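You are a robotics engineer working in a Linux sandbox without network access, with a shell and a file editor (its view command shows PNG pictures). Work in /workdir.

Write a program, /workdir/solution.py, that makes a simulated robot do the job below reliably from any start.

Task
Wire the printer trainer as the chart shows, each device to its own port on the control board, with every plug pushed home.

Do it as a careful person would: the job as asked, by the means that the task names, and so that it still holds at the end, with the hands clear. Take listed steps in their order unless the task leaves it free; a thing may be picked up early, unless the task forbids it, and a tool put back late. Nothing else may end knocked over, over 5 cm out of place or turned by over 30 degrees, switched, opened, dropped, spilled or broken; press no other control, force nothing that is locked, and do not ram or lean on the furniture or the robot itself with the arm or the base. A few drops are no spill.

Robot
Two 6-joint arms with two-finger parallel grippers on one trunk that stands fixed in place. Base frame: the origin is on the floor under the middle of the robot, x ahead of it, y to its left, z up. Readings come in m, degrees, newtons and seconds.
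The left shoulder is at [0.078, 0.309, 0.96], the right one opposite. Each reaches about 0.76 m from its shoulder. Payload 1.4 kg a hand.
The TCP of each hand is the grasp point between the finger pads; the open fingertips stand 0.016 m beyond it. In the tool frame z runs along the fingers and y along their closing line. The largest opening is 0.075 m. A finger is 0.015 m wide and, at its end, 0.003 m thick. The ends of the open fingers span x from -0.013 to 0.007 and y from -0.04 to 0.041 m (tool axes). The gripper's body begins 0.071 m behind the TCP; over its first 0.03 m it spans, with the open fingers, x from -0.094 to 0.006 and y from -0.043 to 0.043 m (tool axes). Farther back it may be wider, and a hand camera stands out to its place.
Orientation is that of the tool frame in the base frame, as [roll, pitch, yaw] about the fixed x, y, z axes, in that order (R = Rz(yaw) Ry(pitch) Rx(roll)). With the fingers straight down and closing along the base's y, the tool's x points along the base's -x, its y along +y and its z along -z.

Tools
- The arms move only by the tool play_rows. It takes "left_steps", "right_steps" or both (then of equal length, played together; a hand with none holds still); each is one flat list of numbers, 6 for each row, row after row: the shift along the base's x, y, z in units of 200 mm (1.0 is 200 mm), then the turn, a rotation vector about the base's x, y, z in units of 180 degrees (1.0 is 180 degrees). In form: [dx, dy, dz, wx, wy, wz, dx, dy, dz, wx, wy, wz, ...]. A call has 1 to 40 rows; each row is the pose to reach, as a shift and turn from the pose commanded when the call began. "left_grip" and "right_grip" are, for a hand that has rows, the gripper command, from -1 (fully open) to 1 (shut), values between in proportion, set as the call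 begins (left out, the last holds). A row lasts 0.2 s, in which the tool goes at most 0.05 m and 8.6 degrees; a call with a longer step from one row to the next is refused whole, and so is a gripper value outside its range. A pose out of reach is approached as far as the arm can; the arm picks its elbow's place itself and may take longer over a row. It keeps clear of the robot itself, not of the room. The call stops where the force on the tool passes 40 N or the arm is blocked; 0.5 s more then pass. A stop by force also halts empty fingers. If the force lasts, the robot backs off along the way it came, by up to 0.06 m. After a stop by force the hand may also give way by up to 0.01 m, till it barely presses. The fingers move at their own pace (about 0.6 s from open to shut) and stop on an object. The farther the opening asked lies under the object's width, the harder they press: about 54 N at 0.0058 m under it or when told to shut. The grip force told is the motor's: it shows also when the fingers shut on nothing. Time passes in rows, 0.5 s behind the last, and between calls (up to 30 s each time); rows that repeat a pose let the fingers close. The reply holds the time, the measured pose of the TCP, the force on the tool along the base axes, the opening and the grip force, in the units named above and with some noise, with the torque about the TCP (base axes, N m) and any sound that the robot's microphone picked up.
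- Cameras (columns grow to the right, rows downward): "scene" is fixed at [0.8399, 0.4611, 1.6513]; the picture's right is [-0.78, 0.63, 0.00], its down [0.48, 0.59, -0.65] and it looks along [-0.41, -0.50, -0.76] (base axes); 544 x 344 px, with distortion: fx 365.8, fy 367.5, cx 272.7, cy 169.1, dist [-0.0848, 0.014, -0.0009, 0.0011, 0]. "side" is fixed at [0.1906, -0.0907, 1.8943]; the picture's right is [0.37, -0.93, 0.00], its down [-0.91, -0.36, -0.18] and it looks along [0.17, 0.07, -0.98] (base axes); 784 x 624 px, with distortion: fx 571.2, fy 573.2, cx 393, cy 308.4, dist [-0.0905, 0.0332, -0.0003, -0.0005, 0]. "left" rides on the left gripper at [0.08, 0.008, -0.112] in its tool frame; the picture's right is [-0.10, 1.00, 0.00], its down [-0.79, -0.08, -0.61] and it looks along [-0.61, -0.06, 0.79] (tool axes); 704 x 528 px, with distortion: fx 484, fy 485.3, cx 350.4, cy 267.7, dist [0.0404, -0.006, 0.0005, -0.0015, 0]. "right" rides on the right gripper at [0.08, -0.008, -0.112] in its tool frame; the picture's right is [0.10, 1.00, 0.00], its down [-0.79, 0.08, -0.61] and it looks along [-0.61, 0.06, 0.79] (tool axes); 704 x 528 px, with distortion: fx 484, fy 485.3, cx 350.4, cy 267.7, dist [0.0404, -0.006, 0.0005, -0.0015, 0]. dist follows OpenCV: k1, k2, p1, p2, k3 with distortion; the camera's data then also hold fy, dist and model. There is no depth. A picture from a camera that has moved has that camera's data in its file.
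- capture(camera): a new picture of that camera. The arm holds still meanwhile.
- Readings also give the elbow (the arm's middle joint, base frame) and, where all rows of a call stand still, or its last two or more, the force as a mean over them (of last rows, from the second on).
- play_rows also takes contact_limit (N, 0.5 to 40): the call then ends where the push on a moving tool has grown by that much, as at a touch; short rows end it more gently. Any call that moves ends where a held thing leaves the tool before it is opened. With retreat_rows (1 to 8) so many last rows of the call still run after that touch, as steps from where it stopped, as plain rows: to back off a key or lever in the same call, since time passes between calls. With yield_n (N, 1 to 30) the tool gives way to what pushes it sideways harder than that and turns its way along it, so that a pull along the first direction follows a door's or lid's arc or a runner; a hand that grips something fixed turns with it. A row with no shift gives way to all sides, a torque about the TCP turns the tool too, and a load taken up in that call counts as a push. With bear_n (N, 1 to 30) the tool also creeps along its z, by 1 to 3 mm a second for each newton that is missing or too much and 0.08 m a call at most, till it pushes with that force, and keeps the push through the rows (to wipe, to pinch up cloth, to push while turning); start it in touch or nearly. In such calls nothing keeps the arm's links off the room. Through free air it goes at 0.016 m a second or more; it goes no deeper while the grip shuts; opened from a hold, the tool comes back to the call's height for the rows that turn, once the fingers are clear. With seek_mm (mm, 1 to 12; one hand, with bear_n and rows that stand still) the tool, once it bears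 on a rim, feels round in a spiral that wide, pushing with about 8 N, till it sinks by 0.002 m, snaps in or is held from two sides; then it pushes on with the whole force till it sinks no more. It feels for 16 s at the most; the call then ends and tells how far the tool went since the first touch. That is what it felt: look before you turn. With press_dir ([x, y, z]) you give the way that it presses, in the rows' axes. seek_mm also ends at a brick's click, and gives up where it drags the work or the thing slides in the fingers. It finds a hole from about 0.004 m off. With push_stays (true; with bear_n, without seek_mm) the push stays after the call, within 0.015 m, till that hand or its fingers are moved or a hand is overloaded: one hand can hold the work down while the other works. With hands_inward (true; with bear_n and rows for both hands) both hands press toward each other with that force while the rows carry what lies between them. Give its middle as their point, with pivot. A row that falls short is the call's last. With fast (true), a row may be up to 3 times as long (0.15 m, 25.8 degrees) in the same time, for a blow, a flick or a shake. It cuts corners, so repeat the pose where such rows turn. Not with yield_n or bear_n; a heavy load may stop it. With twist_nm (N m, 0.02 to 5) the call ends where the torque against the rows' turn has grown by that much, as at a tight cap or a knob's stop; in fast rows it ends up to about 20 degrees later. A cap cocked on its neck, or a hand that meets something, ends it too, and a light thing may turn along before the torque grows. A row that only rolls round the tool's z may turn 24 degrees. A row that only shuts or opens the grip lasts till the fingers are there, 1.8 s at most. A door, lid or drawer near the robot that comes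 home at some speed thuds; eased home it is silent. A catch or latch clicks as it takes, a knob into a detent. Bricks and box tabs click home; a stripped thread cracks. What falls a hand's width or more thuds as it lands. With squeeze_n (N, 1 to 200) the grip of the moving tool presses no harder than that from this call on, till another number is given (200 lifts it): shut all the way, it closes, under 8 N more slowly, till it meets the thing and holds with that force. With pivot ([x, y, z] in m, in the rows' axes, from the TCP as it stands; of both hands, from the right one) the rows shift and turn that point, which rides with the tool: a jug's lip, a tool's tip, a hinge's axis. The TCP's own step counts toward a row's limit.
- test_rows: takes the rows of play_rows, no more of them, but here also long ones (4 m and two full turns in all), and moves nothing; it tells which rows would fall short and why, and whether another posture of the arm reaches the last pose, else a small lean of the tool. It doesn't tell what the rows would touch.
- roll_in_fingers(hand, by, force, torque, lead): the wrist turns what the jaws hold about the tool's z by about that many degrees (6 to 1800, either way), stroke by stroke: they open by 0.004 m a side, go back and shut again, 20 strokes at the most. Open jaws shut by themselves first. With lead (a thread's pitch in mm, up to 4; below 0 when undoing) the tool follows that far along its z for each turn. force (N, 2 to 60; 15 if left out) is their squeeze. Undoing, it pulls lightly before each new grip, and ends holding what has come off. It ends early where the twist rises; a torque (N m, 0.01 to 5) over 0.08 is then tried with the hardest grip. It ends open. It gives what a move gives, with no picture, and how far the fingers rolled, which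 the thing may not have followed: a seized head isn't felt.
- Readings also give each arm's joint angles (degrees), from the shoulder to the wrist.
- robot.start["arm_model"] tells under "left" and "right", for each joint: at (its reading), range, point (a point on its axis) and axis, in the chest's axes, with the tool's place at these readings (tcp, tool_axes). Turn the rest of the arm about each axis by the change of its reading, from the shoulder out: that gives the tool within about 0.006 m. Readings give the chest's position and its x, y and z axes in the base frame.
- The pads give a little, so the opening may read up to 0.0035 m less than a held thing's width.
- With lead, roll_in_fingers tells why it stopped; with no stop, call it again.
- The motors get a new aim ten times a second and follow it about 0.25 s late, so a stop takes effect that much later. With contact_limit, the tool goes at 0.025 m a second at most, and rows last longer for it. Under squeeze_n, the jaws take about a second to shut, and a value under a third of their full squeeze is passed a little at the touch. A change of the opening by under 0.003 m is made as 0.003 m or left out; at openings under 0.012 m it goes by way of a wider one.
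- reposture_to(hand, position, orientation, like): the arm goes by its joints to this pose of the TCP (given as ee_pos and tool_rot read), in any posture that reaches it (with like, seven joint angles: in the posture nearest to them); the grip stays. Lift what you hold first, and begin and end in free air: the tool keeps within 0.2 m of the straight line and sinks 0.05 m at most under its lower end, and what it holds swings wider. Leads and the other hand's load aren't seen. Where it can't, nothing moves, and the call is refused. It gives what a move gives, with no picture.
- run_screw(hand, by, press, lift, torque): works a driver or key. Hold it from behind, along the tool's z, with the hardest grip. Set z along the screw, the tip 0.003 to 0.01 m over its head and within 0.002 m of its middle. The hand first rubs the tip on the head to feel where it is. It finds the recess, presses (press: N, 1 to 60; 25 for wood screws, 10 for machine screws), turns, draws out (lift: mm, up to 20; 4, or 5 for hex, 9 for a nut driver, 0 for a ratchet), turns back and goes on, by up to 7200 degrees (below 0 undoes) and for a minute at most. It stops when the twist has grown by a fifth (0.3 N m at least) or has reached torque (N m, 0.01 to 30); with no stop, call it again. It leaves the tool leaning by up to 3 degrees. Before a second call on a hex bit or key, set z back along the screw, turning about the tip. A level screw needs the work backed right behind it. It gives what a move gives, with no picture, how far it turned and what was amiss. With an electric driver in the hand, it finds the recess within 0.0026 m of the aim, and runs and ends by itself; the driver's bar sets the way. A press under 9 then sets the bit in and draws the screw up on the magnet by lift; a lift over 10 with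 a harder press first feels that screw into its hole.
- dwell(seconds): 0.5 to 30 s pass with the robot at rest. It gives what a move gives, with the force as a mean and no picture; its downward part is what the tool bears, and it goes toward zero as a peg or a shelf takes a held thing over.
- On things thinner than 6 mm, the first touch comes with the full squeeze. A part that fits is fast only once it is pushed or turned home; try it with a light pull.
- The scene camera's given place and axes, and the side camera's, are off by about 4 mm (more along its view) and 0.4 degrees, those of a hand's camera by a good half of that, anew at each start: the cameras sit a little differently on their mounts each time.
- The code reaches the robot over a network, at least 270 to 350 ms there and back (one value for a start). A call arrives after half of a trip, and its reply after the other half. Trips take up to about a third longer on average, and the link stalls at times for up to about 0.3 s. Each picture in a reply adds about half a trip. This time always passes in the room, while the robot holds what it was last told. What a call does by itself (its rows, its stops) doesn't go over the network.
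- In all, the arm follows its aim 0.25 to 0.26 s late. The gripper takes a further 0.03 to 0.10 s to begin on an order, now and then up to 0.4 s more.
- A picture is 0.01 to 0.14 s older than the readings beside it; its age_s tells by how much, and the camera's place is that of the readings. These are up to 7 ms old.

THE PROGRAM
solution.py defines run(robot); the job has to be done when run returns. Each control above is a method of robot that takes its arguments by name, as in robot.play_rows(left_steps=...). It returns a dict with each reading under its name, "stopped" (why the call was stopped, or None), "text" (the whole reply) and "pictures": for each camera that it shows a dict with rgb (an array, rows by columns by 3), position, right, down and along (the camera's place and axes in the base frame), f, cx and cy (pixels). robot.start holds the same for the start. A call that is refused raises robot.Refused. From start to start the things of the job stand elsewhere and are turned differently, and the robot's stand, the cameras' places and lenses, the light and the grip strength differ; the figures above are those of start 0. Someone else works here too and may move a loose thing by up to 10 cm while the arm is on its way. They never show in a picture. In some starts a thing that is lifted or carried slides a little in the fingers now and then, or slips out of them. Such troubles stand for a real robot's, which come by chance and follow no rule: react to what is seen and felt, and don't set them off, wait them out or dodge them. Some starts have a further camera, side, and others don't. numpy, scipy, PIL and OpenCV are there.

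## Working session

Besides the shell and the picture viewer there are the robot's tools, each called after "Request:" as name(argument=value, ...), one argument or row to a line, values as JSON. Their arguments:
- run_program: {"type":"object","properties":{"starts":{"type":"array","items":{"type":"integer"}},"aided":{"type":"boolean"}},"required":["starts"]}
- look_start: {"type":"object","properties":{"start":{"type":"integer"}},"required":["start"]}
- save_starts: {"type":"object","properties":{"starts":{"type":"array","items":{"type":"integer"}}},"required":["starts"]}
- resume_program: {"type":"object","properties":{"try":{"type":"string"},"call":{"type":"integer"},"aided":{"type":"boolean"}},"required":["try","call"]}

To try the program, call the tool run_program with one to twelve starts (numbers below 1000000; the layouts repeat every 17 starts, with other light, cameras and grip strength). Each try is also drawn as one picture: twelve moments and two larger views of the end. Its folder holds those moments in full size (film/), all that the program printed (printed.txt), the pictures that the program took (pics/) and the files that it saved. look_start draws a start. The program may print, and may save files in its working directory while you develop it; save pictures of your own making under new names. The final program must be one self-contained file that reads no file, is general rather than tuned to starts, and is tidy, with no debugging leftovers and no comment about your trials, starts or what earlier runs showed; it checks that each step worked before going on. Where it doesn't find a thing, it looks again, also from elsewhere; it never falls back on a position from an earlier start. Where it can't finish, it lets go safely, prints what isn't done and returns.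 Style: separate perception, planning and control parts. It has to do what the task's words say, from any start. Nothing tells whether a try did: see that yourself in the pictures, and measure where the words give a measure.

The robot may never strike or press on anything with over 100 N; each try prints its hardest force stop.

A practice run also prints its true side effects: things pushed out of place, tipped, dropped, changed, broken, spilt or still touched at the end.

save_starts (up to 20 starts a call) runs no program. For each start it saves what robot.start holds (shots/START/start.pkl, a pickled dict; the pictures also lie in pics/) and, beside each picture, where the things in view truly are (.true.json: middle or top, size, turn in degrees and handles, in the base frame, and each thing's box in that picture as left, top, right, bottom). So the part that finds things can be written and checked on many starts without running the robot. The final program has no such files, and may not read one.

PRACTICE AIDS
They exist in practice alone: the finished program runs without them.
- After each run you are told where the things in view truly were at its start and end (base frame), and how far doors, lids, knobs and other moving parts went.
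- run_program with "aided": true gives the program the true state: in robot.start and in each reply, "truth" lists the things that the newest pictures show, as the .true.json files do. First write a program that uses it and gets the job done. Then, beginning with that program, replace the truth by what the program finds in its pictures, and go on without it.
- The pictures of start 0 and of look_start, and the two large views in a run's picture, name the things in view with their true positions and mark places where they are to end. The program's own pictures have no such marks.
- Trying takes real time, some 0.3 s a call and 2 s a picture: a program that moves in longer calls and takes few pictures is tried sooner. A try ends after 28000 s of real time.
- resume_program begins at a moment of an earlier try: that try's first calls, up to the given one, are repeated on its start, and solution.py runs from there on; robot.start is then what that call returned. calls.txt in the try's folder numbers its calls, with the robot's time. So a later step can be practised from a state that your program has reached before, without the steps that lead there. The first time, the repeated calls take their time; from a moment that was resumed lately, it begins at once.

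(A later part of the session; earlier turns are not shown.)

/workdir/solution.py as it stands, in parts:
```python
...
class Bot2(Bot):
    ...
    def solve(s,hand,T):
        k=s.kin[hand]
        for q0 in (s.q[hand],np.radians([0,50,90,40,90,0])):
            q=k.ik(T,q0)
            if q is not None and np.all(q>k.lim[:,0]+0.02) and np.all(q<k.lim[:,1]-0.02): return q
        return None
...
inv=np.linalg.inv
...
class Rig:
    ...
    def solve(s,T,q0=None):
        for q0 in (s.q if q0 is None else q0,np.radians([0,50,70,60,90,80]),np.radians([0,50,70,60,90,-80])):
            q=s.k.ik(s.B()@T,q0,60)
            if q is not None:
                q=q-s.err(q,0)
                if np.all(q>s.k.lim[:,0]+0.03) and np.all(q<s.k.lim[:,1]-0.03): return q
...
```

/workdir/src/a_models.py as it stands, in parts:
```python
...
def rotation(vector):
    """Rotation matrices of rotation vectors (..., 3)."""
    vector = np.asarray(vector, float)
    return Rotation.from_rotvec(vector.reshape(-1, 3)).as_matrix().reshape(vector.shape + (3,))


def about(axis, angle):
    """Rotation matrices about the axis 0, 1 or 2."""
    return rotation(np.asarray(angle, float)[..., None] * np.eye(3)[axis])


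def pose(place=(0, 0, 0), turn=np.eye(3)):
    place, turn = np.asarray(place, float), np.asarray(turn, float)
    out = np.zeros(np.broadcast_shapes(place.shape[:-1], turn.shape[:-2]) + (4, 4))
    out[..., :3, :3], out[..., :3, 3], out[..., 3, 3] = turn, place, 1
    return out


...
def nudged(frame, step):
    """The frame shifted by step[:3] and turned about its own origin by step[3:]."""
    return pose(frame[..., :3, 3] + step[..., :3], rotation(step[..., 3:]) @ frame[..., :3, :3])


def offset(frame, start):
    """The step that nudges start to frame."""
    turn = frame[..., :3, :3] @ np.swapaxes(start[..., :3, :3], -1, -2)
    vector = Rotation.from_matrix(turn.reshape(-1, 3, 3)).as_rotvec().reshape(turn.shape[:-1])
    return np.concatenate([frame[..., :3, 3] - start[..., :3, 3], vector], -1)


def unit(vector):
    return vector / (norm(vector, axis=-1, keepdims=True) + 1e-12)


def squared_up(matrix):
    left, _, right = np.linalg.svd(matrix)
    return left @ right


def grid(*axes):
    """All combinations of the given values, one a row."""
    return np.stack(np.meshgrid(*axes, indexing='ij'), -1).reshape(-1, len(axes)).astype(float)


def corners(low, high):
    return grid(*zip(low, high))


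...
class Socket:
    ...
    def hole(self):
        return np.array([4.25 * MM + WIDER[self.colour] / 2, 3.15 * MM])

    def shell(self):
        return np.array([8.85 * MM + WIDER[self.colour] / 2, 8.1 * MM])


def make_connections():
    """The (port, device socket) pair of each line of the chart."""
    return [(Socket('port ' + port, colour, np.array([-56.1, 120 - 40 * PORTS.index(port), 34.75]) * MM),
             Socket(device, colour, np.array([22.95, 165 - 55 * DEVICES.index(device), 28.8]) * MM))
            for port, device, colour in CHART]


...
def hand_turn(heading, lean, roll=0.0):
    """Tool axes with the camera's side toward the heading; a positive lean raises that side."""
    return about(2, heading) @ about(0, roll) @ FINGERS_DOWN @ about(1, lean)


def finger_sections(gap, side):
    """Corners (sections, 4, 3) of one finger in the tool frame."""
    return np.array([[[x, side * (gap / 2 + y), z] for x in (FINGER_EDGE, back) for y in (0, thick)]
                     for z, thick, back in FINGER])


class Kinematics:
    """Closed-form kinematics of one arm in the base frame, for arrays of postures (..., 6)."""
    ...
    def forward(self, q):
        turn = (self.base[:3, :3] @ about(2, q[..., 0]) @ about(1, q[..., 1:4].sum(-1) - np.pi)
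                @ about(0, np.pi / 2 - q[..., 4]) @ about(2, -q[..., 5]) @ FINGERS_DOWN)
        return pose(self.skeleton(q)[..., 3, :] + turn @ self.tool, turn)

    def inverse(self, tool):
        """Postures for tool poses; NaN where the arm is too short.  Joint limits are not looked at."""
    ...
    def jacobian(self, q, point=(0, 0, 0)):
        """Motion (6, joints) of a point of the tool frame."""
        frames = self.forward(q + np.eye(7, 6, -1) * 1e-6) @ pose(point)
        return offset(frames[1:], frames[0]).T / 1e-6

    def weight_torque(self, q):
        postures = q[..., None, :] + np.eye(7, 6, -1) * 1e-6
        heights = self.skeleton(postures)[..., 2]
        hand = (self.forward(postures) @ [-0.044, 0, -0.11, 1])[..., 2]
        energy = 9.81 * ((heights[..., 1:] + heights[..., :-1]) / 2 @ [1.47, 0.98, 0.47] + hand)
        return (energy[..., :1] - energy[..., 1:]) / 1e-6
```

```bash
cd /workdir; cat > src/b_views.py <<'E'


# ==================================================================================== PERCEPTION
# ---------------------------------------------------------------------------------------- pictures

class View:
    """A picture with its lens and the pose of its camera (x right, y down, z along)."""

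    def __init__(self, picture):
        self.rgb = picture['rgb']
        self.lens = np.array([[picture['f'], 0, picture['cx']],
                              [0, picture.get('fy', picture['f']), picture['cy']], [0, 0, 1.0]])
        self.distortion = np.array(picture.get('dist', np.zeros(5)), float)
        self.pose = pose(picture['position'], squared_up(np.c_[picture['right'], picture['down'], picture['along']]))
        self.clear = np.ones(self.rgb.shape[:2], bool)  # not hidden by the hand
        self.maps = {}

    def project(self, points, camera=None):
        camera = self.pose if camera is None else camera
        return self.pixels((points - camera[:3, 3]) @ camera[:3, :3])

    def pixels(self, local):
        depth = np.maximum(local[..., 2], 1e-3)
        x, y = local[..., 0] / depth, local[..., 1] / depth
        k1, k2, p1, p2, k3 = self.distortion
        r = np.minimum(x * x + y * y, 2)
        gain = 1 + r * (k1 + r * (k2 + r * k3))
        return np.stack([(x * gain + 2 * p1 * x * y + p2 * (r + 2 * x * x)) * self.lens[0, 0] + self.lens[0, 2],
                         (y * gain + p1 * (r + 2 * y * y) + 2 * p2 * x * y) * self.lens[1, 1] + self.lens[1, 2]], -1)

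    def rays(self, pixels):
        flat = cv2.undistortPoints(np.asarray(pixels, float).reshape(-1, 1, 2), self.lens, self.distortion)[:, 0]
        return unit(np.c_[flat, np.ones(len(flat))] @ self.pose[:3, :3].T)

    def at_height(self, pixels, height):
        rays = self.rays(pixels)
        return self.pose[:3, 3] + rays * ((height - self.pose[2, 3]) / np.minimum(rays[:, 2], -1e-3))[:, None]

    def outline(self, solids, camera=None, margin=0):
        """Mask of convex solids, each given by its corners."""
        mask = np.zeros(self.clear.shape, np.uint8)
        for solid in solids:
            pixels = np.clip(self.project(solid.reshape(-1, 3), camera), -5000, 5000)
            cv2.fillConvexPoly(mask, cv2.convexHull(np.round(pixels).astype(np.int32)), 1)
        return cv2.dilate(mask, np.ones((2 * margin + 1,) * 2, np.uint8)) > 0

    def mask_hand(self, mount, gap):
        fingers = [finger_sections(gap, side) for side in (-1, 1)]
        self.clear = ~self.outline([f[i:i + 2] for f in fingers for i in range(len(f) - 1)], mount, 7)
        self.clear[410:] = False


def sample(image, pixels, outside=0.0):
    """The image read between its pixels, for an array (..., 2) of places."""
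    flat = pixels.reshape(-1, 2).astype(np.float32)
    rows = np.resize(flat, (len(flat) // 1024 + 1, 1024, 2))
    values = cv2.remap(image.astype(np.float32, copy=False), rows, None, cv2.INTER_LINEAR,
                       borderValue=(outside,) * 4)
    return values.reshape((-1,) + image.shape[2:])[:len(flat)].reshape(pixels.shape[:-1] + image.shape[2:])


def blurred(image, sigma):
    return cv2.GaussianBlur(image.astype(np.float32), (0, 0), sigma)


def ramp(value, zero, one):
    return np.clip((value - zero) / (one - zero), 0, 1)


# ---------------------------------------------------------------------------------------- trainer

def greenness(view):
    red, green, blue = np.moveaxis(blurred(view.rgb, 0.6), -1, 0) + 3
    return ramp(green / red, 1.25, 1.6) * ramp(green / blue, 1.1, 1.3)


def find_trainer(views):
    """Rough pose of the trainer in the base frame, by its green board; None if no picture shows it."""
    step = 4 * MM
    xs, ys = np.arange(0.1, 0.85, step), np.arange(-0.65, 0.65, step)
    plane = grid(xs, ys, [TABLE_HEIGHT + BOARD[1, 2]])
    green = sum(sample(greenness(v) * v.clear, v.project(plane)) for v in views).reshape(len(xs), len(ys))
    green = np.minimum(green, 1).astype(np.float32)
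    around = np.arange(-48, 49) * step
    best, place = 0.0, None
    for yaw in np.arange(-30, 31, 2) * DEG:
        local = abs(grid(around, around, [0]) @ about(2, yaw))[:, :2]
        inside = (local < (BOARD[1] - BOARD[0])[:2] / 2).all(1).reshape(len(around), -1).astype(np.float32)
        cover = blurred(cv2.filter2D(green, -1, inside / inside.sum(), borderType=cv2.BORDER_CONSTANT), 2)
        if cover.max() > best:
            i, j = np.unravel_index(cover.argmax(), cover.shape)
            best, place = cover.max(), pose([xs[i], ys[j], TABLE_HEIGHT], about(2, yaw))
    return place @ pose([-BOARD[:, 0].mean(), 0, 0]) if best > 0.3 else None


class TrainerEdges:
    """Points on the level edges of the plate, the board and the sockets, with their bright sides."""

    def __init__(self, sockets):
        rows = [self.rectangle(np.r_[part[:, :2].mean(0), part[1, 2]], (part[1] - part[0])[:2] / 2, count, 4 * MM, *kind)
                for part, count, kind in ((PLATE, 40, (-1, 0)), (BOARD, 30, (1, -1)))]
        for socket in sockets:
            if not socket.filled:
                rows.append(self.rectangle(socket.mouth, socket.hole(), 4, 1.2 * MM, 1, 0))
                if socket.mouth[0] < BOARD[1, 0]:
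                    rows.append(self.rectangle(socket.mouth, socket.shell(), 4, 2 * MM, -1, 1))
        rows = np.vstack(rows)
        self.points, self.bright, self.facing = rows[:, :3], rows[:, 3:6], rows[:, 6]

    @staticmethod
    def rectangle(middle, half, count, margin, outward, facing):
        """facing: +1 or -1 if the edge shows only from its bright or its dark side, else 0."""
        axes = np.eye(3)
        return [np.r_[middle + side * half[a] * axes[a] + t * axes[1 - a], side * outward * axes[a], facing]
                for a in (0, 1) for side in (-1, 1)
                for t in np.linspace(margin - half[1 - a], half[1 - a] - margin, count)]

    def seen(self, view, camera):
        """Indices, pixels and picture normals of the points that the camera should see."""
        pixels = view.project(self.points, camera)
        along = view.project(self.points + np.cross(UP, self.bright) * MM, camera) - pixels
        across = view.project(self.points + self.bright * MM, camera) - pixels
        normals = unit(np.c_[-along[:, 1], along[:, 0]])
        normals *= np.sign((normals * across).sum(1))[:, None]
        sight = camera[:3, 3] - self.points
        shown = ((sample(view.clear, pixels) > 0.99) & (sight @ camera[:3, 2] < -0.03)
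                 & (self.facing * (sight * self.bright).sum(1) >= 0))
        return np.flatnonzero(shown), pixels[shown], normals[shown]

    def search(self, view, camera):
        """Wide search for the camera's pose: shifts of the picture at several rolls and distances."""
        image = cv2.pyrDown(np.log(blurred(view.rgb[..., 0], 0.7) + 12))
        gx, gy = cv2.Sobel(image, cv2.CV_32F, 1, 0) / 8, cv2.Sobel(image, cv2.CV_32F, 0, 1) / 8
        size, reach = np.hypot(gx, gy) + 1e-6, 45
        layers = []
        for angle in np.arange(16) * np.pi / 8:
            layer = ramp(size, 0, 0.12) * ramp((gx * np.cos(angle) + gy * np.sin(angle)) / size, 0.8, 1)
            layer = cv2.dilate((layer * view.clear[::2, ::2]).astype(np.float32), np.ones((3, 3)))
            layers.append(np.pad(blurred(layer, 1), reach + 1))
        best, found = -1, camera
        for roll, ahead in grid(np.arange(-9, 9.1, 1.5) * DEG, [-0.018, 0, 0.018]):
            trial = camera @ pose([0, 0, ahead], about(2, roll))
            _, pixels, normals = self.seen(view, trial)
            bins = np.round(np.arctan2(normals[:, 1], normals[:, 0]) * 8 / np.pi).astype(int) % 16
            votes = np.zeros((2 * reach + 1,) * 2, np.float32)
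            for (u, v), k in zip(np.round(pixels / 2).astype(int) + 1, bins):
                votes += layers[k][v:v + 2 * reach + 1, u:u + 2 * reach + 1]
            if votes.max() > best:
                v, u = np.array(np.unravel_index(votes.argmax(), votes.shape)) - reach
                best, found = votes.max(), trial @ pose(turn=rotation(np.array([v, -u, 0]) * 1.74 / view.lens[0, 0]))
        return found

    def fit(self, view, camera, expected, spread, reaches):
        """Draws the camera's pose onto the edges.  Gives the pose, its information and the share matched."""
        soft, plain = np.log(blurred(view.rgb[..., 0], 0.7) + 12), blurred(view.rgb[..., 0], 0.6) / 100
        weight, information, share = inv(spread), np.zeros((6, 6)), 0.0
        for reach in reaches:
            index, pixels, normals = self.seen(view, camera)
            if len(index) < 12:
                return expected, np.zeros((6, 6)), 0.0
            pixels, found = rising_edges(soft if reach > 2 else plain, pixels, normals, reach)
            points, pixels, normals = self.points[index[found]], pixels[found], normals[found]
            for _ in range(4):
                misses = np.array([((view.project(points, c) - pixels) * normals).sum(1)
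                                   for c in nudged(camera, np.eye(7, 6, -1) * 1e-6)])
                slope = (misses[1:] - misses[0]) / 1e-6
                trust = 1 / (1 + (misses[0] / (0.2 * reach)) ** 2)
                information = (slope * trust) @ slope.T
                pull = slope @ (trust * misses[0]) + weight @ offset(camera, expected)
                camera = nudged(camera, -np.linalg.solve(information + weight, pull))
            share = (abs(misses[0]) < 0.7).sum() / len(index)
        return camera, information, share


def rising_edges(image, pixels, normals, reach):
    """The strongest step from dark to bright along each normal, and whether there is one."""
    steps = np.arange(-reach - 1, reach + 1.01, 0.5)
    line = pixels[:, None] + steps[:, None] * normals[:, None]
    along = np.c_[-normals[:, 1], normals[:, 0]][:, None]
    profile = np.mean([sample(image, line + k * along, np.nan) for k in (-1, 0, 1)], 0)
    rise = np.nan_to_num(profile[:, 2:] - profile[:, :-2])
    peak = (rise[:, 1:-1] >= rise[:, :-2]) & (rise[:, 1:-1] > rise[:, 2:])
    score = peak * np.minimum(rise[:, 1:-1], 0.3) * (1 - 0.5 * abs(steps[2:-2]) / reach)
    best = score.argmax(1)
    before, top, after = (rise[np.arange(len(best)), best + k] for k in (0, 1, 2))
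    shift = steps[best + 2] + 0.25 * (before - after) / np.minimum(before - 2 * top + after, -1e-9)
    return pixels + np.clip(shift, -reach, reach)[:, None] * normals, score.max(1) > 0.03


class Calibration:
    """Where an arm truly is, learnt from its camera's pictures of the trainer (a Kalman filter).

    The state holds each joint's offset, sag and play, the camera's mount and the trainer's place.
    """

    def __init__(self, kinematics, trainer, mount):
        self.kinematics, self.trainer, self.nominal_mount = kinematics, trainer, mount
        self.state = np.r_[np.zeros(6), 0, 0.05, -0.1, 0.55, 0.4, 0, 0.2, 0.07, 0.02, 0.1, 0.1, 0.1, np.zeros(10)] * DEG
        self.spread = np.diag(np.r_[np.array([1.5, 1.5, 1.5, 2.5, 3, 3, 0.01, 0.1, 0.15, 0.4, 0.4, 0.1] + [0.1] * 6) * DEG,
                                    [2 * MM] * 3, [0.25 * DEG] * 3, 12 * MM, 12 * MM, 4 * MM, 2 * DEG] ** 2)
        self.pictures = 0

    def errors(self, q, driven, state):
        return state[..., :6] + state[..., 6:12] * self.kinematics.weight_torque(q) - state[..., 12:18] * driven

    def place(self, state):
        return nudged(self.trainer, np.insert(state[..., 24:], [3, 3], 0, -1))

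    def mount(self, state=None):
        state = self.state if state is None else state
        return self.nominal_mount @ nudged(np.eye(4), state[..., 18:24])

    def tool(self, q, driven=0, state=None):
        """True tool poses for joint readings; driven tells which way each motor presses (-1 to 1)."""
        state = self.state if state is None else state
        return inv(self.place(state)) @ self.kinematics.forward(q + self.errors(q, driven, state))

    def posture(self, tool, driven=0, margin=4 * DEG):
        """Joint readings that give these true tool poses; NaN where they are out of reach."""
        q = self.kinematics.inverse(self.place(self.state) @ tool)
        q = q - self.errors(np.nan_to_num(q), driven, self.state)
        low, high = self.kinematics.limits
        within = ((q > low + margin) & (q < high - margin)).all(-1) & (q[..., 2] > 25 * DEG)
        return np.where(within[..., None], q, np.nan)

    def update(self, view, q, driven, edges):
        """Sets the view's pose, from the trainer's edges as far as they show, and learns from it."""
        def predict(state):
            states = state + np.eye(29, 28, -1) * 1e-6
            cameras = self.tool(q, driven, states) @ self.mount(states)
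            return cameras[0], offset(cameras[1:], cameras[0]).T / 1e-6

        expected, slope = predict(self.state)
        noise = slope[:, :6] @ slope[:, :6].T * (0.07 * DEG) ** 2
        spread = slope @ self.spread @ slope.T + noise
        view.pose = expected
        if self.pictures < 3:
            camera, information, share = edges.fit(view, edges.search(view, expected), expected, spread, (8, 6, 4, 3, 2, 2))
        else:
            camera, information, share = edges.fit(view, expected, expected, spread, (7, 4, 3, 2, 2))
        step = offset(camera, expected)
        view.share, view.step = share, step
        if share < 0.45 or step @ inv(spread) @ step > 60:
            return False
        before, predicted = self.state, expected
        for _ in range(3):
            total = slope @ self.spread @ slope.T + noise + inv(information + np.eye(6))
            gain = self.spread @ slope.T @ inv(total)
            self.state = before + gain @ (offset(camera, predicted) + slope @ (self.state - before))
            predicted, slope = predict(self.state)
        self.spread = self.spread - gain @ total @ gain.T
        self.pictures += 1
        view.pose = camera
        return True
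E
cat > src/f_control.py <<'E'


# ======================================================================================= CONTROL

STIFFNESS = np.array([80, 80, 80, 10, 10, 10.0])  # N m / rad
FRICTION_LAG = np.array([0.35, 1.55, 0.9, 0.75, 0.95, 0.87]) * DEG
FULL_OPENING = 75 * MM


class Arm:
    """One arm, moved along joint paths with its friction and softness allowed for."""

    def __init__(self, robot, hand):
        self.robot, self.hand = robot, hand
        self.kinematics = Kinematics(robot.start, hand)
        self.read(robot.start)
        self.command = self.q.copy()
        self.lag = np.array([-FRICTION_LAG, FRICTION_LAG])
        self.last_view = View(robot.start['pictures'][hand])
        self.calibration = None
        self.correction = np.zeros(6)
        self.heard = ''

    def calibrate_to(self, trainer):
        mount = inv(self.kinematics.forward(self.kinematics.posture(self.robot.start[self.hand + '_joint angles'])))
        self.calibration = Calibration(self.kinematics, trainer, mount @ View(self.robot.start['pictures'][self.hand]).pose)

    def read(self, reply):
        turn = Rotation.from_euler('xyz', reply[self.hand + '_tool_rot'], degrees=True).as_matrix()
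        joints = self.kinematics.posture(reply[self.hand + '_joint angles'])
        solved = self.kinematics.inverse(pose(reply[self.hand + '_ee_pos'], turn))
        self.q = (joints + solved) / 2 if abs(solved - joints).max() < 0.3 * DEG else joints
        self.gap = reply[self.hand + '_finger_gap']
        self.force = np.array(reply[self.hand + '_ft_force'])

    def driven(self):
        return np.clip((self.command - self.q) / (0.6 * FRICTION_LAG), -1, 1)

    def tool(self):
        return self.calibration.tool(self.q, self.driven())

    def look(self, edges):
        view = self.last_view = View(self.robot.capture(camera=self.hand)['pictures'][self.hand])
        view.mask_hand(self.calibration.mount(), self.gap)
        view.registered = self.calibration.update(view, self.q, self.driven(), edges)
        view.tool = view.pose @ inv(self.calibration.mount())
        self.correction = offset(view.tool, self.tool())
        return view

    def play(self, commands, opening=None, hold=0, **options):
        """Sends joint commands as rows.  Tells whether all of them ran."""
        low, high = self.kinematics.limits
        rows = [self.command]
        for goal in np.clip(np.reshape(commands, (-1, 6)), low + 0.3 * DEG, high - 0.3 * DEG):
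            step = offset(*self.kinematics.forward(np.array([goal, rows[-1]])))
            count = 1 + int(max(norm(step[:3]) / 0.046, norm(step[3:]) / 0.14, abs(goal - rows[-1]).max() / 0.2))
            rows += list(np.linspace(rows[-1], goal, count + 1)[1:])
        rows = np.array(rows[1:] + rows[-1:] * hold)
        if opening is not None:
            options[self.hand + '_grip'] = float(np.clip(1 - 2 * opening / FULL_OPENING, -1, 1))
        for part in np.array_split(rows, (len(rows) - 1) // 40 + 1):
            steps = offset(self.kinematics.forward(part), self.kinematics.forward(self.command))
            options[self.hand + '_steps'] = (steps / np.repeat([0.2, np.pi], 3)).ravel().tolist()
            reply = self.robot.play_rows(**options)
            self.read(reply)
            self.heard += str(reply.get('heard', ''))
            self.command = part[-1]
            if reply['stopped'] or any('out of reach' in key for key in reply):
                self.command = self.q.copy()
                return False
        return True

    def with_lag(self, path):
        """Commands that lead each joint by its friction, and the way each joint ends up moving."""
        commands, at, way = [], self.q, np.zeros(6)
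        for q in path:
            moves = abs(q - at) > 0.12 * DEG
            way, at = np.where(moves, np.sign(q - at), way), np.where(moves, q, at)
            commands.append(at + np.where(way > 0, self.lag[1], self.lag[0]) * abs(way))
        return np.array(commands), way

    def follow(self, path, **options):
        """Moves along joint postures through free air, and notes the lag that each joint showed."""
        start = self.q
        commands, way = self.with_lag(path)
        done = self.play(commands, **options)
        lag = self.command - self.q
        for j in np.flatnonzero(done & (way * (self.q - start) > 0.4 * DEG)):
            self.lag[int(way[j] > 0), j] = way[j] * np.clip(way[j] * lag[j], 0.4 * FRICTION_LAG[j], 1.8 * FRICTION_LAG[j])
        return done
E
cat > dev/dbg.py <<'E'
import sys,pickle,time
np.set_printoptions(precision=2,suppress=True,linewidth=200)
class Count:
    def __init__(s,robot,n=0): s._r=robot; s.n=n; s.start=robot.start; s.Refused=robot.Refused; s.t=0; s.truth=None
    def __getattr__(s,k):
        if k.startswith('__'): raise AttributeError(k)
        f=getattr(s._r,k)
        def g(**kw):
            r=f(**kw); s.n+=1; s.t=r.get('time_s',s.t); s.truth=r.get('truth',s.truth); s.last=r
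            if r.get('stopped') or any('out of reach' in x for x in r): print('   >>',r.get('stopped'),[v for x,v in r.items() if 'out of reach' in x])
            return r
        return g
def slim(v):
    d=dict(v.__dict__); d['maps']={}; d['rgb']=cv2.imencode('.png',v.rgb)[1]; d['clear']=cv2.imencode('.png',v.clear.astype(np.uint8))[1]; return d
def fat(d):
    v=View.__new__(View); v.__dict__.update(d); v.rgb=cv2.imdecode(d['rgb'],1); v.clear=cv2.imdecode(d['clear'],0)>0; v.maps={}; return v
E
cat > dev/e10.py <<'E'
def run(robot):
    sys.stdout=open('out.txt','w',buffering=1); robot=Count(robot); log=[]
    socks=[s for c in make_connections() for s in c]; edges=TrainerEdges(socks)
    B=find_trainer([View(p) for p in robot.start['pictures'].values()]); print('trainer',B[:3,3],offset(B,np.eye(4))[5]/DEG)
    arms={h:Arm(robot,h) for h in ('right','left')}
    def go(a,q):
        a.follow(np.linspace(a.q,q,int(abs(q-a.q).max()/0.12)+2)[1:])
    def aim(a,target,dist,head,lean):
        g=grid(np.arange(-40,41,10),np.arange(-20,41,10),[-20,0,20],[-0.04,0,0.04,0.08]); R=hand_turn((head+g[:,0])*DEG,(lean+g[:,1])*DEG,g[:,2]*DEG)
        M=a.calibration.mount(); d=M[:3,:3]@unit(np.array([0,-0.3,1])); T=pose(target-(dist+g[:,3:4])*(R@d)-R@M[:3,3],R)
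        q=a.calibration.posture(T); c=np.where(np.isnan(q[:,0])|(T[:,2,3]<0.1)|(T[:,0,3]>0.15),1e9,abs(g[:,0])/2+abs(g[:,1])+abs(g[:,2])*1.5+abs(g[:,3])*200)
        if c.min()>1e8: print('no view',target); return
        go(a,q[c.argmin()]); v=a.look(edges); log.append((a.hand,slim(v),robot.truth))
        print(a.hand,robot.t,'view',g[c.argmin()],v.registered,'share %.2f'%v.share,'step',offset(nudged(v.pose,-v.step*0)@pose([0,0,.14]),nudged(v.pose,-v.step)@pose([0,0,.14]))[:3]*1e3,v.step[3:]/DEG)
    try:
      for h,a in arms.items():
        a.calibrate_to(B); s=-1 if h=='right' else 1; park=np.array([s*60,-5,85,88,90,0])*DEG
        a.play([],opening=0.0,hold=1)
        for t,d,head,lean in [((-0.04,s*0.06,0.02),0.33,0,0),((-0.04,s*0.1,0.02),0.28,s*80,0),((-0.04,s*0.1,0.02),0.28,-s*80,-10),((-0.02,s*0.14,0.02),0.27,-s*80,20),
                              ((-0.08,s*0.27,0),0.3,-s*80,0),((0.1,s*0.27,0),0.3,-s*70,10),((0.12,s*0.3,0),0.34,0,20),((0.0,s*0.3,0),0.34,0,10),((-0.12,s*0.3,0),0.34,0,10)]:
            aim(a,np.array(t),d,head,lean)
        print('state',a.calibration.state[:6]/DEG,a.calibration.state[18:21]*1e3,a.calibration.place(a.calibration.state)[:3,3],a.calibration.state[27]/DEG)
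        log.append(('cal',h,a.calibration.state,a.calibration.place(a.calibration.state),B))
        tip=np.array([0,0,0.033])
        for k,(x,y,head) in enumerate([(-0.056,0.12,-90),(0.023,0.165,90),(-0.056,0.08,90),(0.023,0.11,-90),(-0.056,0.12,90),(-0.056,0.16,-90)]):
            R=hand_turn(-s*abs(head)*DEG*(1 if k<3 else -1),-22*DEG); G=pose(np.array([x,s*y,0.1])-R@tip,R); q0=a.calibration.posture(G)
            if np.isnan(q0[0]): continue
            J=a.kinematics.jacobian(q0,tip); d=np.linalg.solve(J,[0,0,-0.013,0,0,0]); w=np.where(d[3:]>0,1,-1)*np.maximum(abs(d[3:]),np.array([0.8,0.9,0.7])*DEG)
            d=np.r_[np.linalg.solve(J[:3,:3],np.array([0,0,-0.013])-J[:3,3:]@w),w]
            for rows in (2,4):
                a.follow(list(np.linspace(a.q,q0-3*d,int(abs(q0-a.q).max()/0.12)+2)[1:])+[q0-2.5*d,q0-2*d]); e2=(J@(a.q-q0+2*d))[:3]
                a.follow(np.linspace(a.q,q0-d,rows+1)[1:]); e1=(J@(a.q-q0+d))[:3]
                a.follow(np.linspace(a.q,q0,rows+1)[1:]); e0=(J@(a.q-q0))[:3]
                print('APP',rows,'d',d/DEG,'e2',e2*1e3,'e1',e1*1e3,'e0',e0*1e3,'dq',(a.q-q0)/DEG,'lag',(a.command-a.q)/DEG)
        go(a,a.q+np.array([0,-10,0,0,0,0])*DEG); go(a,park)
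    finally:
        pickle.dump(log,open('log.pkl','wb'))
E
cat > dev/mk2.sh <<'E'
cd /workdir; cat src/*.py dev/dbg.py "$@" > solution.py
E
sh dev/mk2.sh dev/e10.py; python3 - <<'E'
import pickle
exec(open('/workdir/solution.py').read())
tr=pickle.load(open('/workdir/dev/trainers.pkl','rb'))
for s in range(17):
    st=pickle.load(open(f'/workdir/shots/{s}/start.pkl','rb')); t=time.time(); o=[]
    for names in (('side','scene','left','right'),('scene','left','right')):
        B=find_trainer([View(st['pictures'][n]) for n in names]); o.append(None if B is None else np.r_[(B[:2,3]-tr[s][0][:2,3])*1e3,offset(B,np.eye(4))[5]/DEG])
    print(s,o,round(time.time()-t,2))
E
(for i in $(seq 1 20); do sleep 15; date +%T; top -bn1 | sed -n 7,11p; done > /tmp/top.txt 2>&1 &)
```

```text
0 [array([-1.91, -6.43, -2.  ]), array([ -1.91, -10.43,  -2.  ])] 0.19
1 [array([-3.33,  9.17,  2.  ]), array([-11.48,  35.96,   4.  ])] 0.18
2 [array([7.21, 8.26, 4.  ]), array([23.36, -0.12, -2.  ])] 0.17
3 [array([-1.91, -2.4 ,  2.  ]), array([ -1.91, -10.4 ,   2.  ])] 0.17
4 [array([ 3.69, -8.3 , -4.  ]), array([  3.69, -16.3 ,  -4.  ])] 0.17
5 [array([-1.62, -4.57, -2.  ]), array([-1.62, -4.57, -2.  ])] 0.18
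6 [array([ 2.92,  5.04, -2.  ]), array([ 6.92,  9.04, -2.  ])] 0.17
7 [array([-0.76, 24.39,  2.  ]), array([-4.9 , 27.18,  4.  ])] 0.18
8 [array([3.42, 0.61, 2.  ]), array([ 3.42, -3.39,  2.  ])] 0.17
9 [array([-0.37, -3.88, -2.  ]), array([-0.37, -3.88, -2.  ])] 0.18
10 [array([ 1.22, -7.44, -2.  ]), array([-2.78, -7.44, -2.  ])] 0.17
11 [array([-4.05, -7.72,  2.  ]), array([ -8.05, -11.72,   2.  ])] 0.18
12 [array([-2.68, -1.35, -2.  ]), array([ 9.32,  2.65, -2.  ])] 0.18
13 [array([-1.36, -0.4 ,  2.  ]), array([ 2.5 , -5.61,  4.  ])] 0.18
14 [array([-6.48, -4.88, -2.  ]), array([-6.48, -4.88, -2.  ])] 0.17
15 [array([ 2.3, -3.6,  2. ]), None] 0.18
16 [array([-1.93, 11.29,  2.  ]), array([-1.93, 11.29,  2.  ])] 0.17
```

Request:
run_program(
  starts=[0,1,2,3],
  aided=true,
)

```text
start 0: the program ran to its end; ended at 168 s after 84 calls; force stops 0; side effects: none; picture: runs/013_start0/film.png
truly, at the start (base frame, m): black lead middle [0.337, 0.077, 0.743]; black plug middle [0.322, -0.02, 0.746], turned -177.0 degrees; black plug middle [0.362, -0.018, 0.746], turned -177.0 degrees; black lead middle [0.347, -0.504, 0.743]; black plug middle [0.368, -0.407, 0.746], turned -23.0 degrees; black plug middle [0.405, -0.423, 0.746], turned -23.0 degrees; black lead middle [0.469, 0.168, 0.743]; black plug middle [0.435, 0.076, 0.746], turned 171.0 degrees; black plug middle [0.474, 0.069, 0.746], turned 171.0 degrees; black lead middle [0.491, -0.567, 0.744]; black plug middle [0.472, -0.47, 0.746], turned 0.0 degrees; black plug middle [0.512, -0.47, 0.746], turned 0.0 degrees; yellow lead middle [0.568, 0.162, 0.743]; yellow plug middle [0.515, 0.079, 0.746], turned 159.0 degrees; yellow plug middle [0.552, 0.065, 0.746], turned 159.0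 degrees; blue lead middle [0.535, -0.504, 0.743]
truly, at the end (base frame, m): black lead middle [0.337, 0.077, 0.743]; black plug middle [0.322, -0.02, 0.746], turned -177.0 degrees; black plug middle [0.362, -0.018, 0.746], turned -177.0 degrees; black lead middle [0.347, -0.504, 0.743]; black plug middle [0.368, -0.407, 0.746], turned -23.0 degrees; black plug middle [0.405, -0.423, 0.746], turned -23.0 degrees; black lead middle [0.469, 0.168, 0.743]; black plug middle [0.435, 0.076, 0.746], turned 171.0 degrees; black plug middle [0.474, 0.069, 0.746], turned 171.0 degrees; black lead middle [0.491, -0.567, 0.744]; black plug middle [0.472, -0.47, 0.746], turned 0.0 degrees; black plug middle [0.512, -0.47, 0.746], turned 0.0 degrees; yellow lead middle [0.568, 0.162, 0.743]; yellow plug middle [0.515, 0.079, 0.746], turned 159.0 degrees; yellow plug middle [0.552, 0.065, 0.746], turned 159.0 degrees; blue lead middle [0.535, -0.504, 0.743]

start 1: the program ran to its end; ended at 168 s after 88 calls; force stops 0; side effects: none; picture: runs/013_start1/film.png
truly, at the start (base frame, m): black lead middle [0.338, 0.299, 0.743]; black plug middle [0.32, 0.202, 0.746], turned -179.0 degrees; black plug middle [0.36, 0.203, 0.746], turned -179.0 degrees; black lead middle [0.392, -0.315, 0.744]; black plug middle [0.334, -0.232, 0.746], turned 24.0 degrees; black plug middle [0.371, -0.22, 0.746], turned 25.0 degrees; black lead middle [0.475, 0.341, 0.743]; black plug middle [0.439, 0.249, 0.746], turned 171.0 degrees; black plug middle [0.479, 0.243, 0.746], turned 171.0 degrees; black lead middle [0.461, -0.313, 0.744]; black plug middle [0.465, -0.214, 0.746], turned -13.0 degrees; black plug middle [0.504, -0.223, 0.746], turned -14.0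 degrees; yellow lead middle [0.545, 0.345, 0.743]; yellow plug middle [0.518, 0.251, 0.746], turned 176.0 degrees; yellow plug middle [0.558, 0.248, 0.746], turned 176.0 degrees; blue lead middle [0.543, -0.365, 0.743]
truly, at the end (base frame, m): black lead middle [0.338, 0.299, 0.743]; black plug middle [0.32, 0.202, 0.746], turned -179.0 degrees; black plug middle [0.36, 0.203, 0.746], turned -179.0 degrees; black lead middle [0.392, -0.315, 0.744]; black plug middle [0.334, -0.232, 0.746], turned 24.0 degrees; black plug middle [0.371, -0.22, 0.746], turned 25.0 degrees; black lead middle [0.475, 0.341, 0.743]; black plug middle [0.439, 0.249, 0.746], turned 171.0 degrees; black plug middle [0.479, 0.243, 0.746], turned 171.0 degrees; black lead middle [0.461, -0.313, 0.744]; black plug middle [0.465, -0.214, 0.746], turned -13.0 degrees; black plug middle [0.504, -0.223, 0.746], turned -14.0 degrees; yellow lead middle [0.545, 0.345, 0.743]; yellow plug middle [0.518, 0.251, 0.746], turned 176.0 degrees; yellow plug middle [0.558, 0.248, 0.746], turned 176.0 degrees; blue lead middle [0.543, -0.365, 0.743]

start 2: the program ran to its end; ended at 174 s after 96 calls; force stops 0; side effects: none; picture: runs/013_start2/film.png
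truly, at the start (base frame, m): black lead middle [0.285, 0.134, 0.743]; black plug middle [0.261, 0.038, 0.746], turned 178.0 degrees; black plug middle [0.301, 0.036, 0.746], turned 178.0 degrees; black lead middle [0.303, -0.628, 0.744]; black plug middle [0.293, -0.53, 0.746], turned -7.0 degrees; black plug middle [0.333, -0.532, 0.746], turned -7.0 degrees; black lead middle [0.387, 0.15, 0.744]; black plug middle [0.346, 0.06, 0.746], turned 166.0 degrees; black plug middle [0.382, 0.051, 0.746], turned 168.0 degrees; black lead middle [0.292, -0.573, 0.743]; black plug middle [0.274, -0.476, 0.746], turned -1.0 degrees; black plug middle [0.314, -0.476, 0.746], turned -1.0 degrees; yellow lead middle [0.433, 0.14, 0.744]; yellow plug middle [0.43, 0.04, 0.746], turned -172.0 degrees; yellow plug middle [0.469, 0.05, 0.746], turned -171.0 degrees; blue lead middle [0.463, -0.626, 0.743]
truly, at the end (base frame, m): black lead middle [0.285, 0.134, 0.743]; black plug middle [0.261, 0.038, 0.746], turned 178.0 degrees; black plug middle [0.301, 0.036, 0.746], turned 178.0 degrees; black lead middle [0.303, -0.628, 0.744]; black plug middle [0.293, -0.53, 0.746], turned -7.0 degrees; black plug middle [0.333, -0.532, 0.746], turned -7.0 degrees; black lead middle [0.387, 0.15, 0.744]; black plug middle [0.346, 0.06, 0.746], turned 166.0 degrees; black plug middle [0.382, 0.051, 0.746], turned 168.0 degrees; black lead middle [0.292, -0.573, 0.743]; black plug middle [0.274, -0.476, 0.746], turned -1.0 degrees; black plug middle [0.314, -0.476, 0.746], turned -1.0 degrees; yellow lead middle [0.433, 0.14, 0.744]; yellow plug middle [0.43, 0.04, 0.746], turned -172.0 degrees; yellow plug middle [0.469, 0.05, 0.746], turned -171.0 degrees; blue lead middle [0.463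, -0.626, 0.743]

start 3: the program ran to its end; ended at 183 s after 96 calls; force stops 0; side effects: none; picture: runs/013_start3/film.png
truly, at the start (base frame, m): black lead middle [0.325, 0.096, 0.745]; black plug middle [0.244, 0.041, 0.746], turned 139.0 degrees; black plug middle [0.274, 0.01, 0.746], turned 140.0 degrees; black lead middle [0.381, -0.656, 0.743]; black plug middle [0.356, -0.561, 0.746], turned 3.0 degrees; black plug middle [0.392, -0.558, 0.746], turned 5.0 degrees; black lead middle [0.352, 0.151, 0.744]; black plug middle [0.347, 0.054, 0.746], turned -169.0 degrees; black plug middle [0.389, 0.058, 0.747], turned -168.0 degrees; black lead middle [0.317, -0.562, 0.743]; black plug middle [0.323, -0.463, 0.746], turned -15.0 degrees; black plug middle [0.362, -0.474, 0.746], turned -15.0 degrees; yellow lead middle [0.431, 0.086, 0.743]; yellow plug middle [0.423, -0.013, 0.746], turned -173.0 degrees; yellow plug middle [0.463, -0.007, 0.746], turned -173.0 degrees; blue lead middle [0.51, -0.604, 0.743]
truly, at the end (base frame, m): black lead middle [0.325, 0.096, 0.745]; black plug middle [0.244, 0.041, 0.746], turned 139.0 degrees; black plug middle [0.274, 0.01, 0.746], turned 140.0 degrees; black lead middle [0.381, -0.656, 0.743]; black plug middle [0.356, -0.561, 0.746], turned 3.0 degrees; black plug middle [0.392, -0.558, 0.746], turned 5.0 degrees; black lead middle [0.352, 0.151, 0.744]; black plug middle [0.347, 0.054, 0.746], turned -169.0 degrees; black plug middle [0.389, 0.058, 0.747], turned -168.0 degrees; black lead middle [0.317, -0.562, 0.743]; black plug middle [0.323, -0.463, 0.746], turned -15.0 degrees; black plug middle [0.362, -0.474, 0.746], turned -15.0 degrees; yellow lead middle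 [0.431, 0.086, 0.743]; yellow plug middle [0.423, -0.013, 0.746], turned -173.0 degrees; yellow plug middle [0.463, -0.007, 0.746], turned -173.0 degrees; blue lead middle [0.51, -0.604, 0.743]
```

```bash
cd /workdir; ls runs | tail -4; head -24 /tmp/top.txt | cut -c1-100; cat runs/*_start1/out.txt | cut -c1-230
```

```text
013_start0
013_start1
013_start2
013_start3
17:23:20
  PID USER      PR  NI    VIRT    RES    SHR S  %CPU  %MEM     TIME+ COMMAND
    1 root      10 -10   65292  13244   9996 S   0.0   0.3   0:11.90 process_a+
    2 root      20   0       0      0      0 S   0.0   0.0   0:00.00 kthreadd
    3 root      20   0       0      0      0 S   0.0   0.0   0:00.00 pool_work+
    4 root       0 -20       0      0      0 I   0.0   0.0   0:00.00 kworker/R+
17:23:35
  PID USER      PR  NI    VIRT    RES    SHR S  %CPU  %MEM     TIME+ COMMAND
    1 root      10 -10   64772  12828   9996 S   0.0   0.3   0:11.92 process_a+
    2 root      20   0       0      0      0 S   0.0   0.0   0:00.00 kthreadd
    3 root      20   0       0      0      0 S   0.0   0.0   0:00.00 pool_work+
    4 root       0 -20       0      0      0 I   0.0   0.0   0:00.00 kworker/R+
17:23:51
  PID USER      PR  NI    VIRT    RES    SHR S  %CPU  %MEM     TIME+ COMMAND
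 2425 agent     20   0  284164  65564  35068 R  74.2   1.6   0:00.15 python3.13
 2426 agent     20   0   18280  14368   8652 S   9.9   0.4   0:00.02 python3.13
    1 root      10 -10   69272  16280   9996 S   4.9   0.4   0:11.99 process_a+
 2419 agent     20   0   20272  16504   8804 S   4.9   0.4   0:00.02 python3.13
17:24:06
  PID USER      PR  NI    VIRT    RES    SHR S  %CPU  %MEM     TIME+ COMMAND
  440 root      20   0   20744  15060   5556 S   5.0   0.4   0:12.04 python3.13
    1 root      10 -10   70208  17128   9996 S   0.0   0.4   0:12.07 process_a+
    2 root      20   0       0      0      0 S   0.0   0.0   0:00.00 kthreadd
    3 root      20   0       0      0      0 S   0.0   0.0   0:00.00 pool_work+
trainer [0.5  0.02 0.74] 2.0
right 3.4 view [  0. -10.   0.   0.] True share 0.92 step [-1.61 -3.25  0.22] [-1.25  0.45 -3.22]
right 6.9 view [0. 0. 0. 0.] True share 0.92 step [0.29 2.88 0.28] [-0.14  0.49 -1.56]
right 13.3 view [0. 0. 0. 0.] True share 0.81 step [-1.32  2.98  0.08] [-0.47  0.18  0.96]
right 16.6 view [30.  0.  0.  0.] True share 0.97 step [-1.89 -0.42  0.74] [-0.22 -0.8   0.22]
right 19.5 view [0. 0. 0. 0.] False share 0.09 step [ 2.36 -1.34  0.12] [-0.13 -0.06 -0.17]
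right 22.0 view [  0.   0. -20.   0.] True share 1.00 step [1.52 2.34 0.23] [ 0.14 -0.29  0.19]
right 28.4 view [-40. -20.  20.   0.] False share 0.00 step [0. 0. 0.] [0. 0. 0.]
right 31.7 view [  0. -10.   0.   0.] True share 1.00 step [0.12 1.7  0.15] [ 0.06 -0.05  0.2 ]
right 33.6 view [0. 0. 0. 0.] False share 0.41 step [0.69 0.52 0.51] [ 0.13 -0.2  -0.08]
state [ 0.67 -0.06  0.74  1.29  1.29  5.55] [-1.39 -0.9   1.02] [0.5  0.02 0.74] -1.4251796509989294
APP 2 d [ 0.39  0.78  1.7  -2.59  0.9   0.7 ] e2 [ 0.33 -1.73 -3.26] e1 [0.84 0.14 0.33] e0 [-1.44 -1.2   0.15] dq [-0.21 -0.17  0.25  0.06 -0.25  0.65] lag [ 0.5   1.24  0.9  -1.24  0.88  0.78]
APP 4 d [ 0.39  0.78  1.7  -2.59  0.9   0.7 ] e2 [ 0.58  1.77 -3.87] e1 [2.04 0.52 1.46] e0 [ 0.16 -1.75  0.5 ] dq [-0.19 -0.23  0.25 -0.05  0.05 -0.17] lag [ 0.49  1.47  0.73 -0.89  0.72  0.83]
APP 2 d [-0.37  0.39  2.38 -2.76 -0.9   0.7 ] e2 [2.1  1.97 0.19] e1 [ 0.05 -0.23  1.9 ] e0 [-0.73  0.51  0.59] dq [ 0.03 -0.12  0.09  0.06 -0.12  0.06] lag [-0.45  1.27  1.1  -1.41 -0.83  0.77]
APP 4 d [-0.37  0.39  2.38 -2.76 -0.9   0.7 ] e2 [-0.93 -2.4  -5.91] e1 [-0.18 -0.49 -2.08] e0 [0.21 0.21 1.93] dq [ 0.09 -0.03 -0.4   0.43  0.17 -0.35] lag [-0.52  1.18  1.09 -1.36 -0.97  0.88]
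APP 2 d [ 0.37  0.71  1.76 -2.58  0.9   0.7 ] e2 [-0.33  1.29 -3.43] e1 [ 0.06 -1.26 -0.76] e0 [ 0.86 -1.57  0.1 ] dq [-0.28  0.04 -0.07  0.1  -0.14 -0.02] lag [ 0.53  1.11  1.03 -1.12  0.84  0.59]
APP 4 d [ 0.37  0.71  1.76 -2.58  0.9   0.7 ] e2 [-0.7   1.2  -4.42] e1 [ 1.16 -0.52  1.25] e0 [ 0.86 -2.38 -0.64] dq [-0.28  0.09 -0.03  0.13  0.06 -0.23] lag [ 0.53  1.03  1.36 -1.45  0.75  0.76]
APP 2 d [ 0.41  0.68  1.92 -2.59  0.9  -0.7 ] e2 [-2.35  1.1  -0.27] e1 [-0.49 -1.98 -2.72] e0 [ 1.12 -0.54 -1.  ] dq [-0.13  0.25 -0.2  -0.05  0.    0.04] lag [ 0.37  0.97  1.22 -1.13  0.82 -0.8 ]
APP 4 d [ 0.41  0.68  1.92 -2.59  0.9  -0.7 ] e2 [-1.45 -0.01 -4.14] e1 [1.07 0.51 0.43] e0 [-0.32 -2.15 -0.27] dq [-0.24 -0.1   0.25 -0.06  0.05 -0.34] lag [ 0.48  1.07  1.34 -1.15  0.99 -0.46]
   >> stopped in row 17 (right hand): the arm was blocked; the commanded pose is now the measured one []
left 89.1 view [  0. -10.   0.   0.] True share 0.93 step [-9.64 -3.89  6.46] [ 0.05 -4.29  1.71]
left 94.2 view [0. 0. 0. 0.] True share 0.94 step [-3.3   2.35 -0.  ] [-0.44  0.25  0.11]
left 100.6 view [0. 0. 0. 0.] True share 0.99 step [-0.19  1.95 -0.31] [ 0.31  0.01 -1.76]
left 103.9 view [-30.   0.   0.   0.] True share 0.96 step [-0.66 -0.8   0.02] [-0.02 -0.45  0.17]
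left 106.6 view [0. 0. 0. 0.] False share 0.11 step [2.66 1.19 0.66] [ 0.06 -0.23  0.11]
left 109.1 view [ 0.  0. 20.  0.] True share 0.97 step [ 0.06 -2.95 -1.19] [-0.04  0.11 -0.12]
no view [0.12 0.3  0.  ]
left 113.6 view [  0. -20.   0.   0.] True share 0.89 step [ 0.86 -1.61  1.23] [-0.31 -0.17  0.07]
left 115.8 view [ 0.    0.    0.   -0.04] True share 0.98 step [ 0.04 -1.81  0.75] [-0.15 -0.22 -0.25]
state [-0.14 -1.29 -0.02 -2.52 -2.33  1.08] [-0.21  0.6  -1.42] [0.52 0.02 0.74] -1.8881613453029897
APP 2 d [-0.4   0.75  1.68 -2.57 -0.9  -0.7 ] e2 [-2.15  2.78 -2.25] e1 [-0.23 -0.26 -0.63] e0 [0.92 0.57 0.42] dq [ 0.05  0.2  -0.45  0.37 -0.11  0.31] lag [-0.5   1.06  1.18 -1.3  -0.74 -1.2 ]
APP 4 d [-0.4   0.75  1.68 -2.57 -0.9  -0.7 ] e2 [ 1.07 -1.63 -1.01] e1 [1.08 0.48 0.07] e0 [ 0.84 -0.08  1.89] dq [ 0.15  0.01 -0.42  0.41  0.28  0.29] lag [-0.6   1.04  1.17 -1.07 -0.91 -1.07]
APP 2 d [-0.36 -0.01  2.82 -2.97 -0.9  -0.7 ] e2 [-0.79 -0.78  0.57] e1 [-0.65  0.48  1.16] e0 [ 1.11 -0.75  4.45] dq [-0.12 -0.72  0.29 -0.26 -0.15 -0.13] lag [-0.33  1.9   0.07 -0.4  -0.66 -0.65]
APP 4 d [-0.36 -0.01  2.82 -2.97 -0.9  -0.7 ] e2 [ 0.03 -1.49  0.68] e1 [1.2  0.09 4.06] e0 [1.81 0.65 3.9 ] dq [ 0.17 -0.39 -0.15  0.06  0.16  0.36] lag [-0.5   1.43  1.03 -0.9  -0.82 -1.01]
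APP 2 d [-0.44  0.55  1.96 -2.56 -0.9   0.7 ] e2 [-0.01  1.36 -4.57] e1 [-0.22  0.26  1.48] e0 [-0.57 -0.21  1.43] dq [-0.08 -0.36  0.25 -0.03 -0.05  0.23] lag [-0.43  1.44  0.53 -0.76 -0.86  1.  ]
APP 4 d [-0.44  0.55  1.96 -2.56 -0.9   0.7 ] e2 [ 2.05 -3.01 -0.01] e1 [ 2.48 -0.04  1.98] e0 [-0.17 -0.33  1.45] dq [-0.   -0.32  0.22 -0.11  0.11  0.07] lag [-0.43  1.41  0.7  -0.68 -0.65  0.93]
APP 2 d [-0.41  0.68  1.92 -2.58 -0.9   0.7 ] e2 [-1.97 -1.55  1.59] e1 [-1.41 -0.45 -2.25] e0 [-0.3   0.56  0.39] dq [-0.   -0.26  0.35 -0.17 -0.11 -0.14] lag [-0.43  1.25  0.63 -0.79 -1.13  1.07]
APP 4 d [-0.41  0.68  1.92 -2.58 -0.9   0.7 ] e2 [ 1.17 -2.49  1.09] e1 [2.5  0.49 2.47] e0 [1.02 0.25 3.19] dq [ 0.13 -0.34 -0.21  0.21  0.1  -0.01] lag [-0.56  1.34  0.76 -0.65 -1.    0.94]
```

```bash
cd /workdir; grep -H '>>' runs/013*/out.txt | cut -c1-200; ls runs/013_start1/film; head -c 600 runs/013_start1/calls.txt | tail -3; ls -la --time-style=full-iso runs/013_start*/log.pkl runs/013_start*/solution.py | cut -c30-
```

```text
runs/013_start1/out.txt:   >> stopped in row 17 (right hand): the arm was blocked; the commanded pose is now the measured one []
00_0s.png
01_13s.png
02_28s.png
03_45s.png
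04_58s.png
05_72s.png
06_85s.png
07_101s.png
08_114s.png
09_137s.png
10_155s.png
11_168s.png
30 54.2 s play_rows
31 55.8 s play_rows
32 58.0 s pl077 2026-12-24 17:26:05.141042719 +0000 runs/013_start0/log.pkl
402 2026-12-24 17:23:50.776140188 +0000 runs/013_start0/solution.py
751 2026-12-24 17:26:08.052702846 +0000 runs/013_start1/log.pkl
402 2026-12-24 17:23:50.952090058 +0000 runs/013_start1/solution.py
827 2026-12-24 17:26:11.396833506 +0000 runs/013_start2/log.pkl
402 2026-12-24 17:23:50.201520072 +0000 runs/013_start2/solution.py
591 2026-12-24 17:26:16.265402436 +0000 runs/013_start3/log.pkl
402 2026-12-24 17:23:47.913496439 +0000 runs/013_start3/solution.py
```

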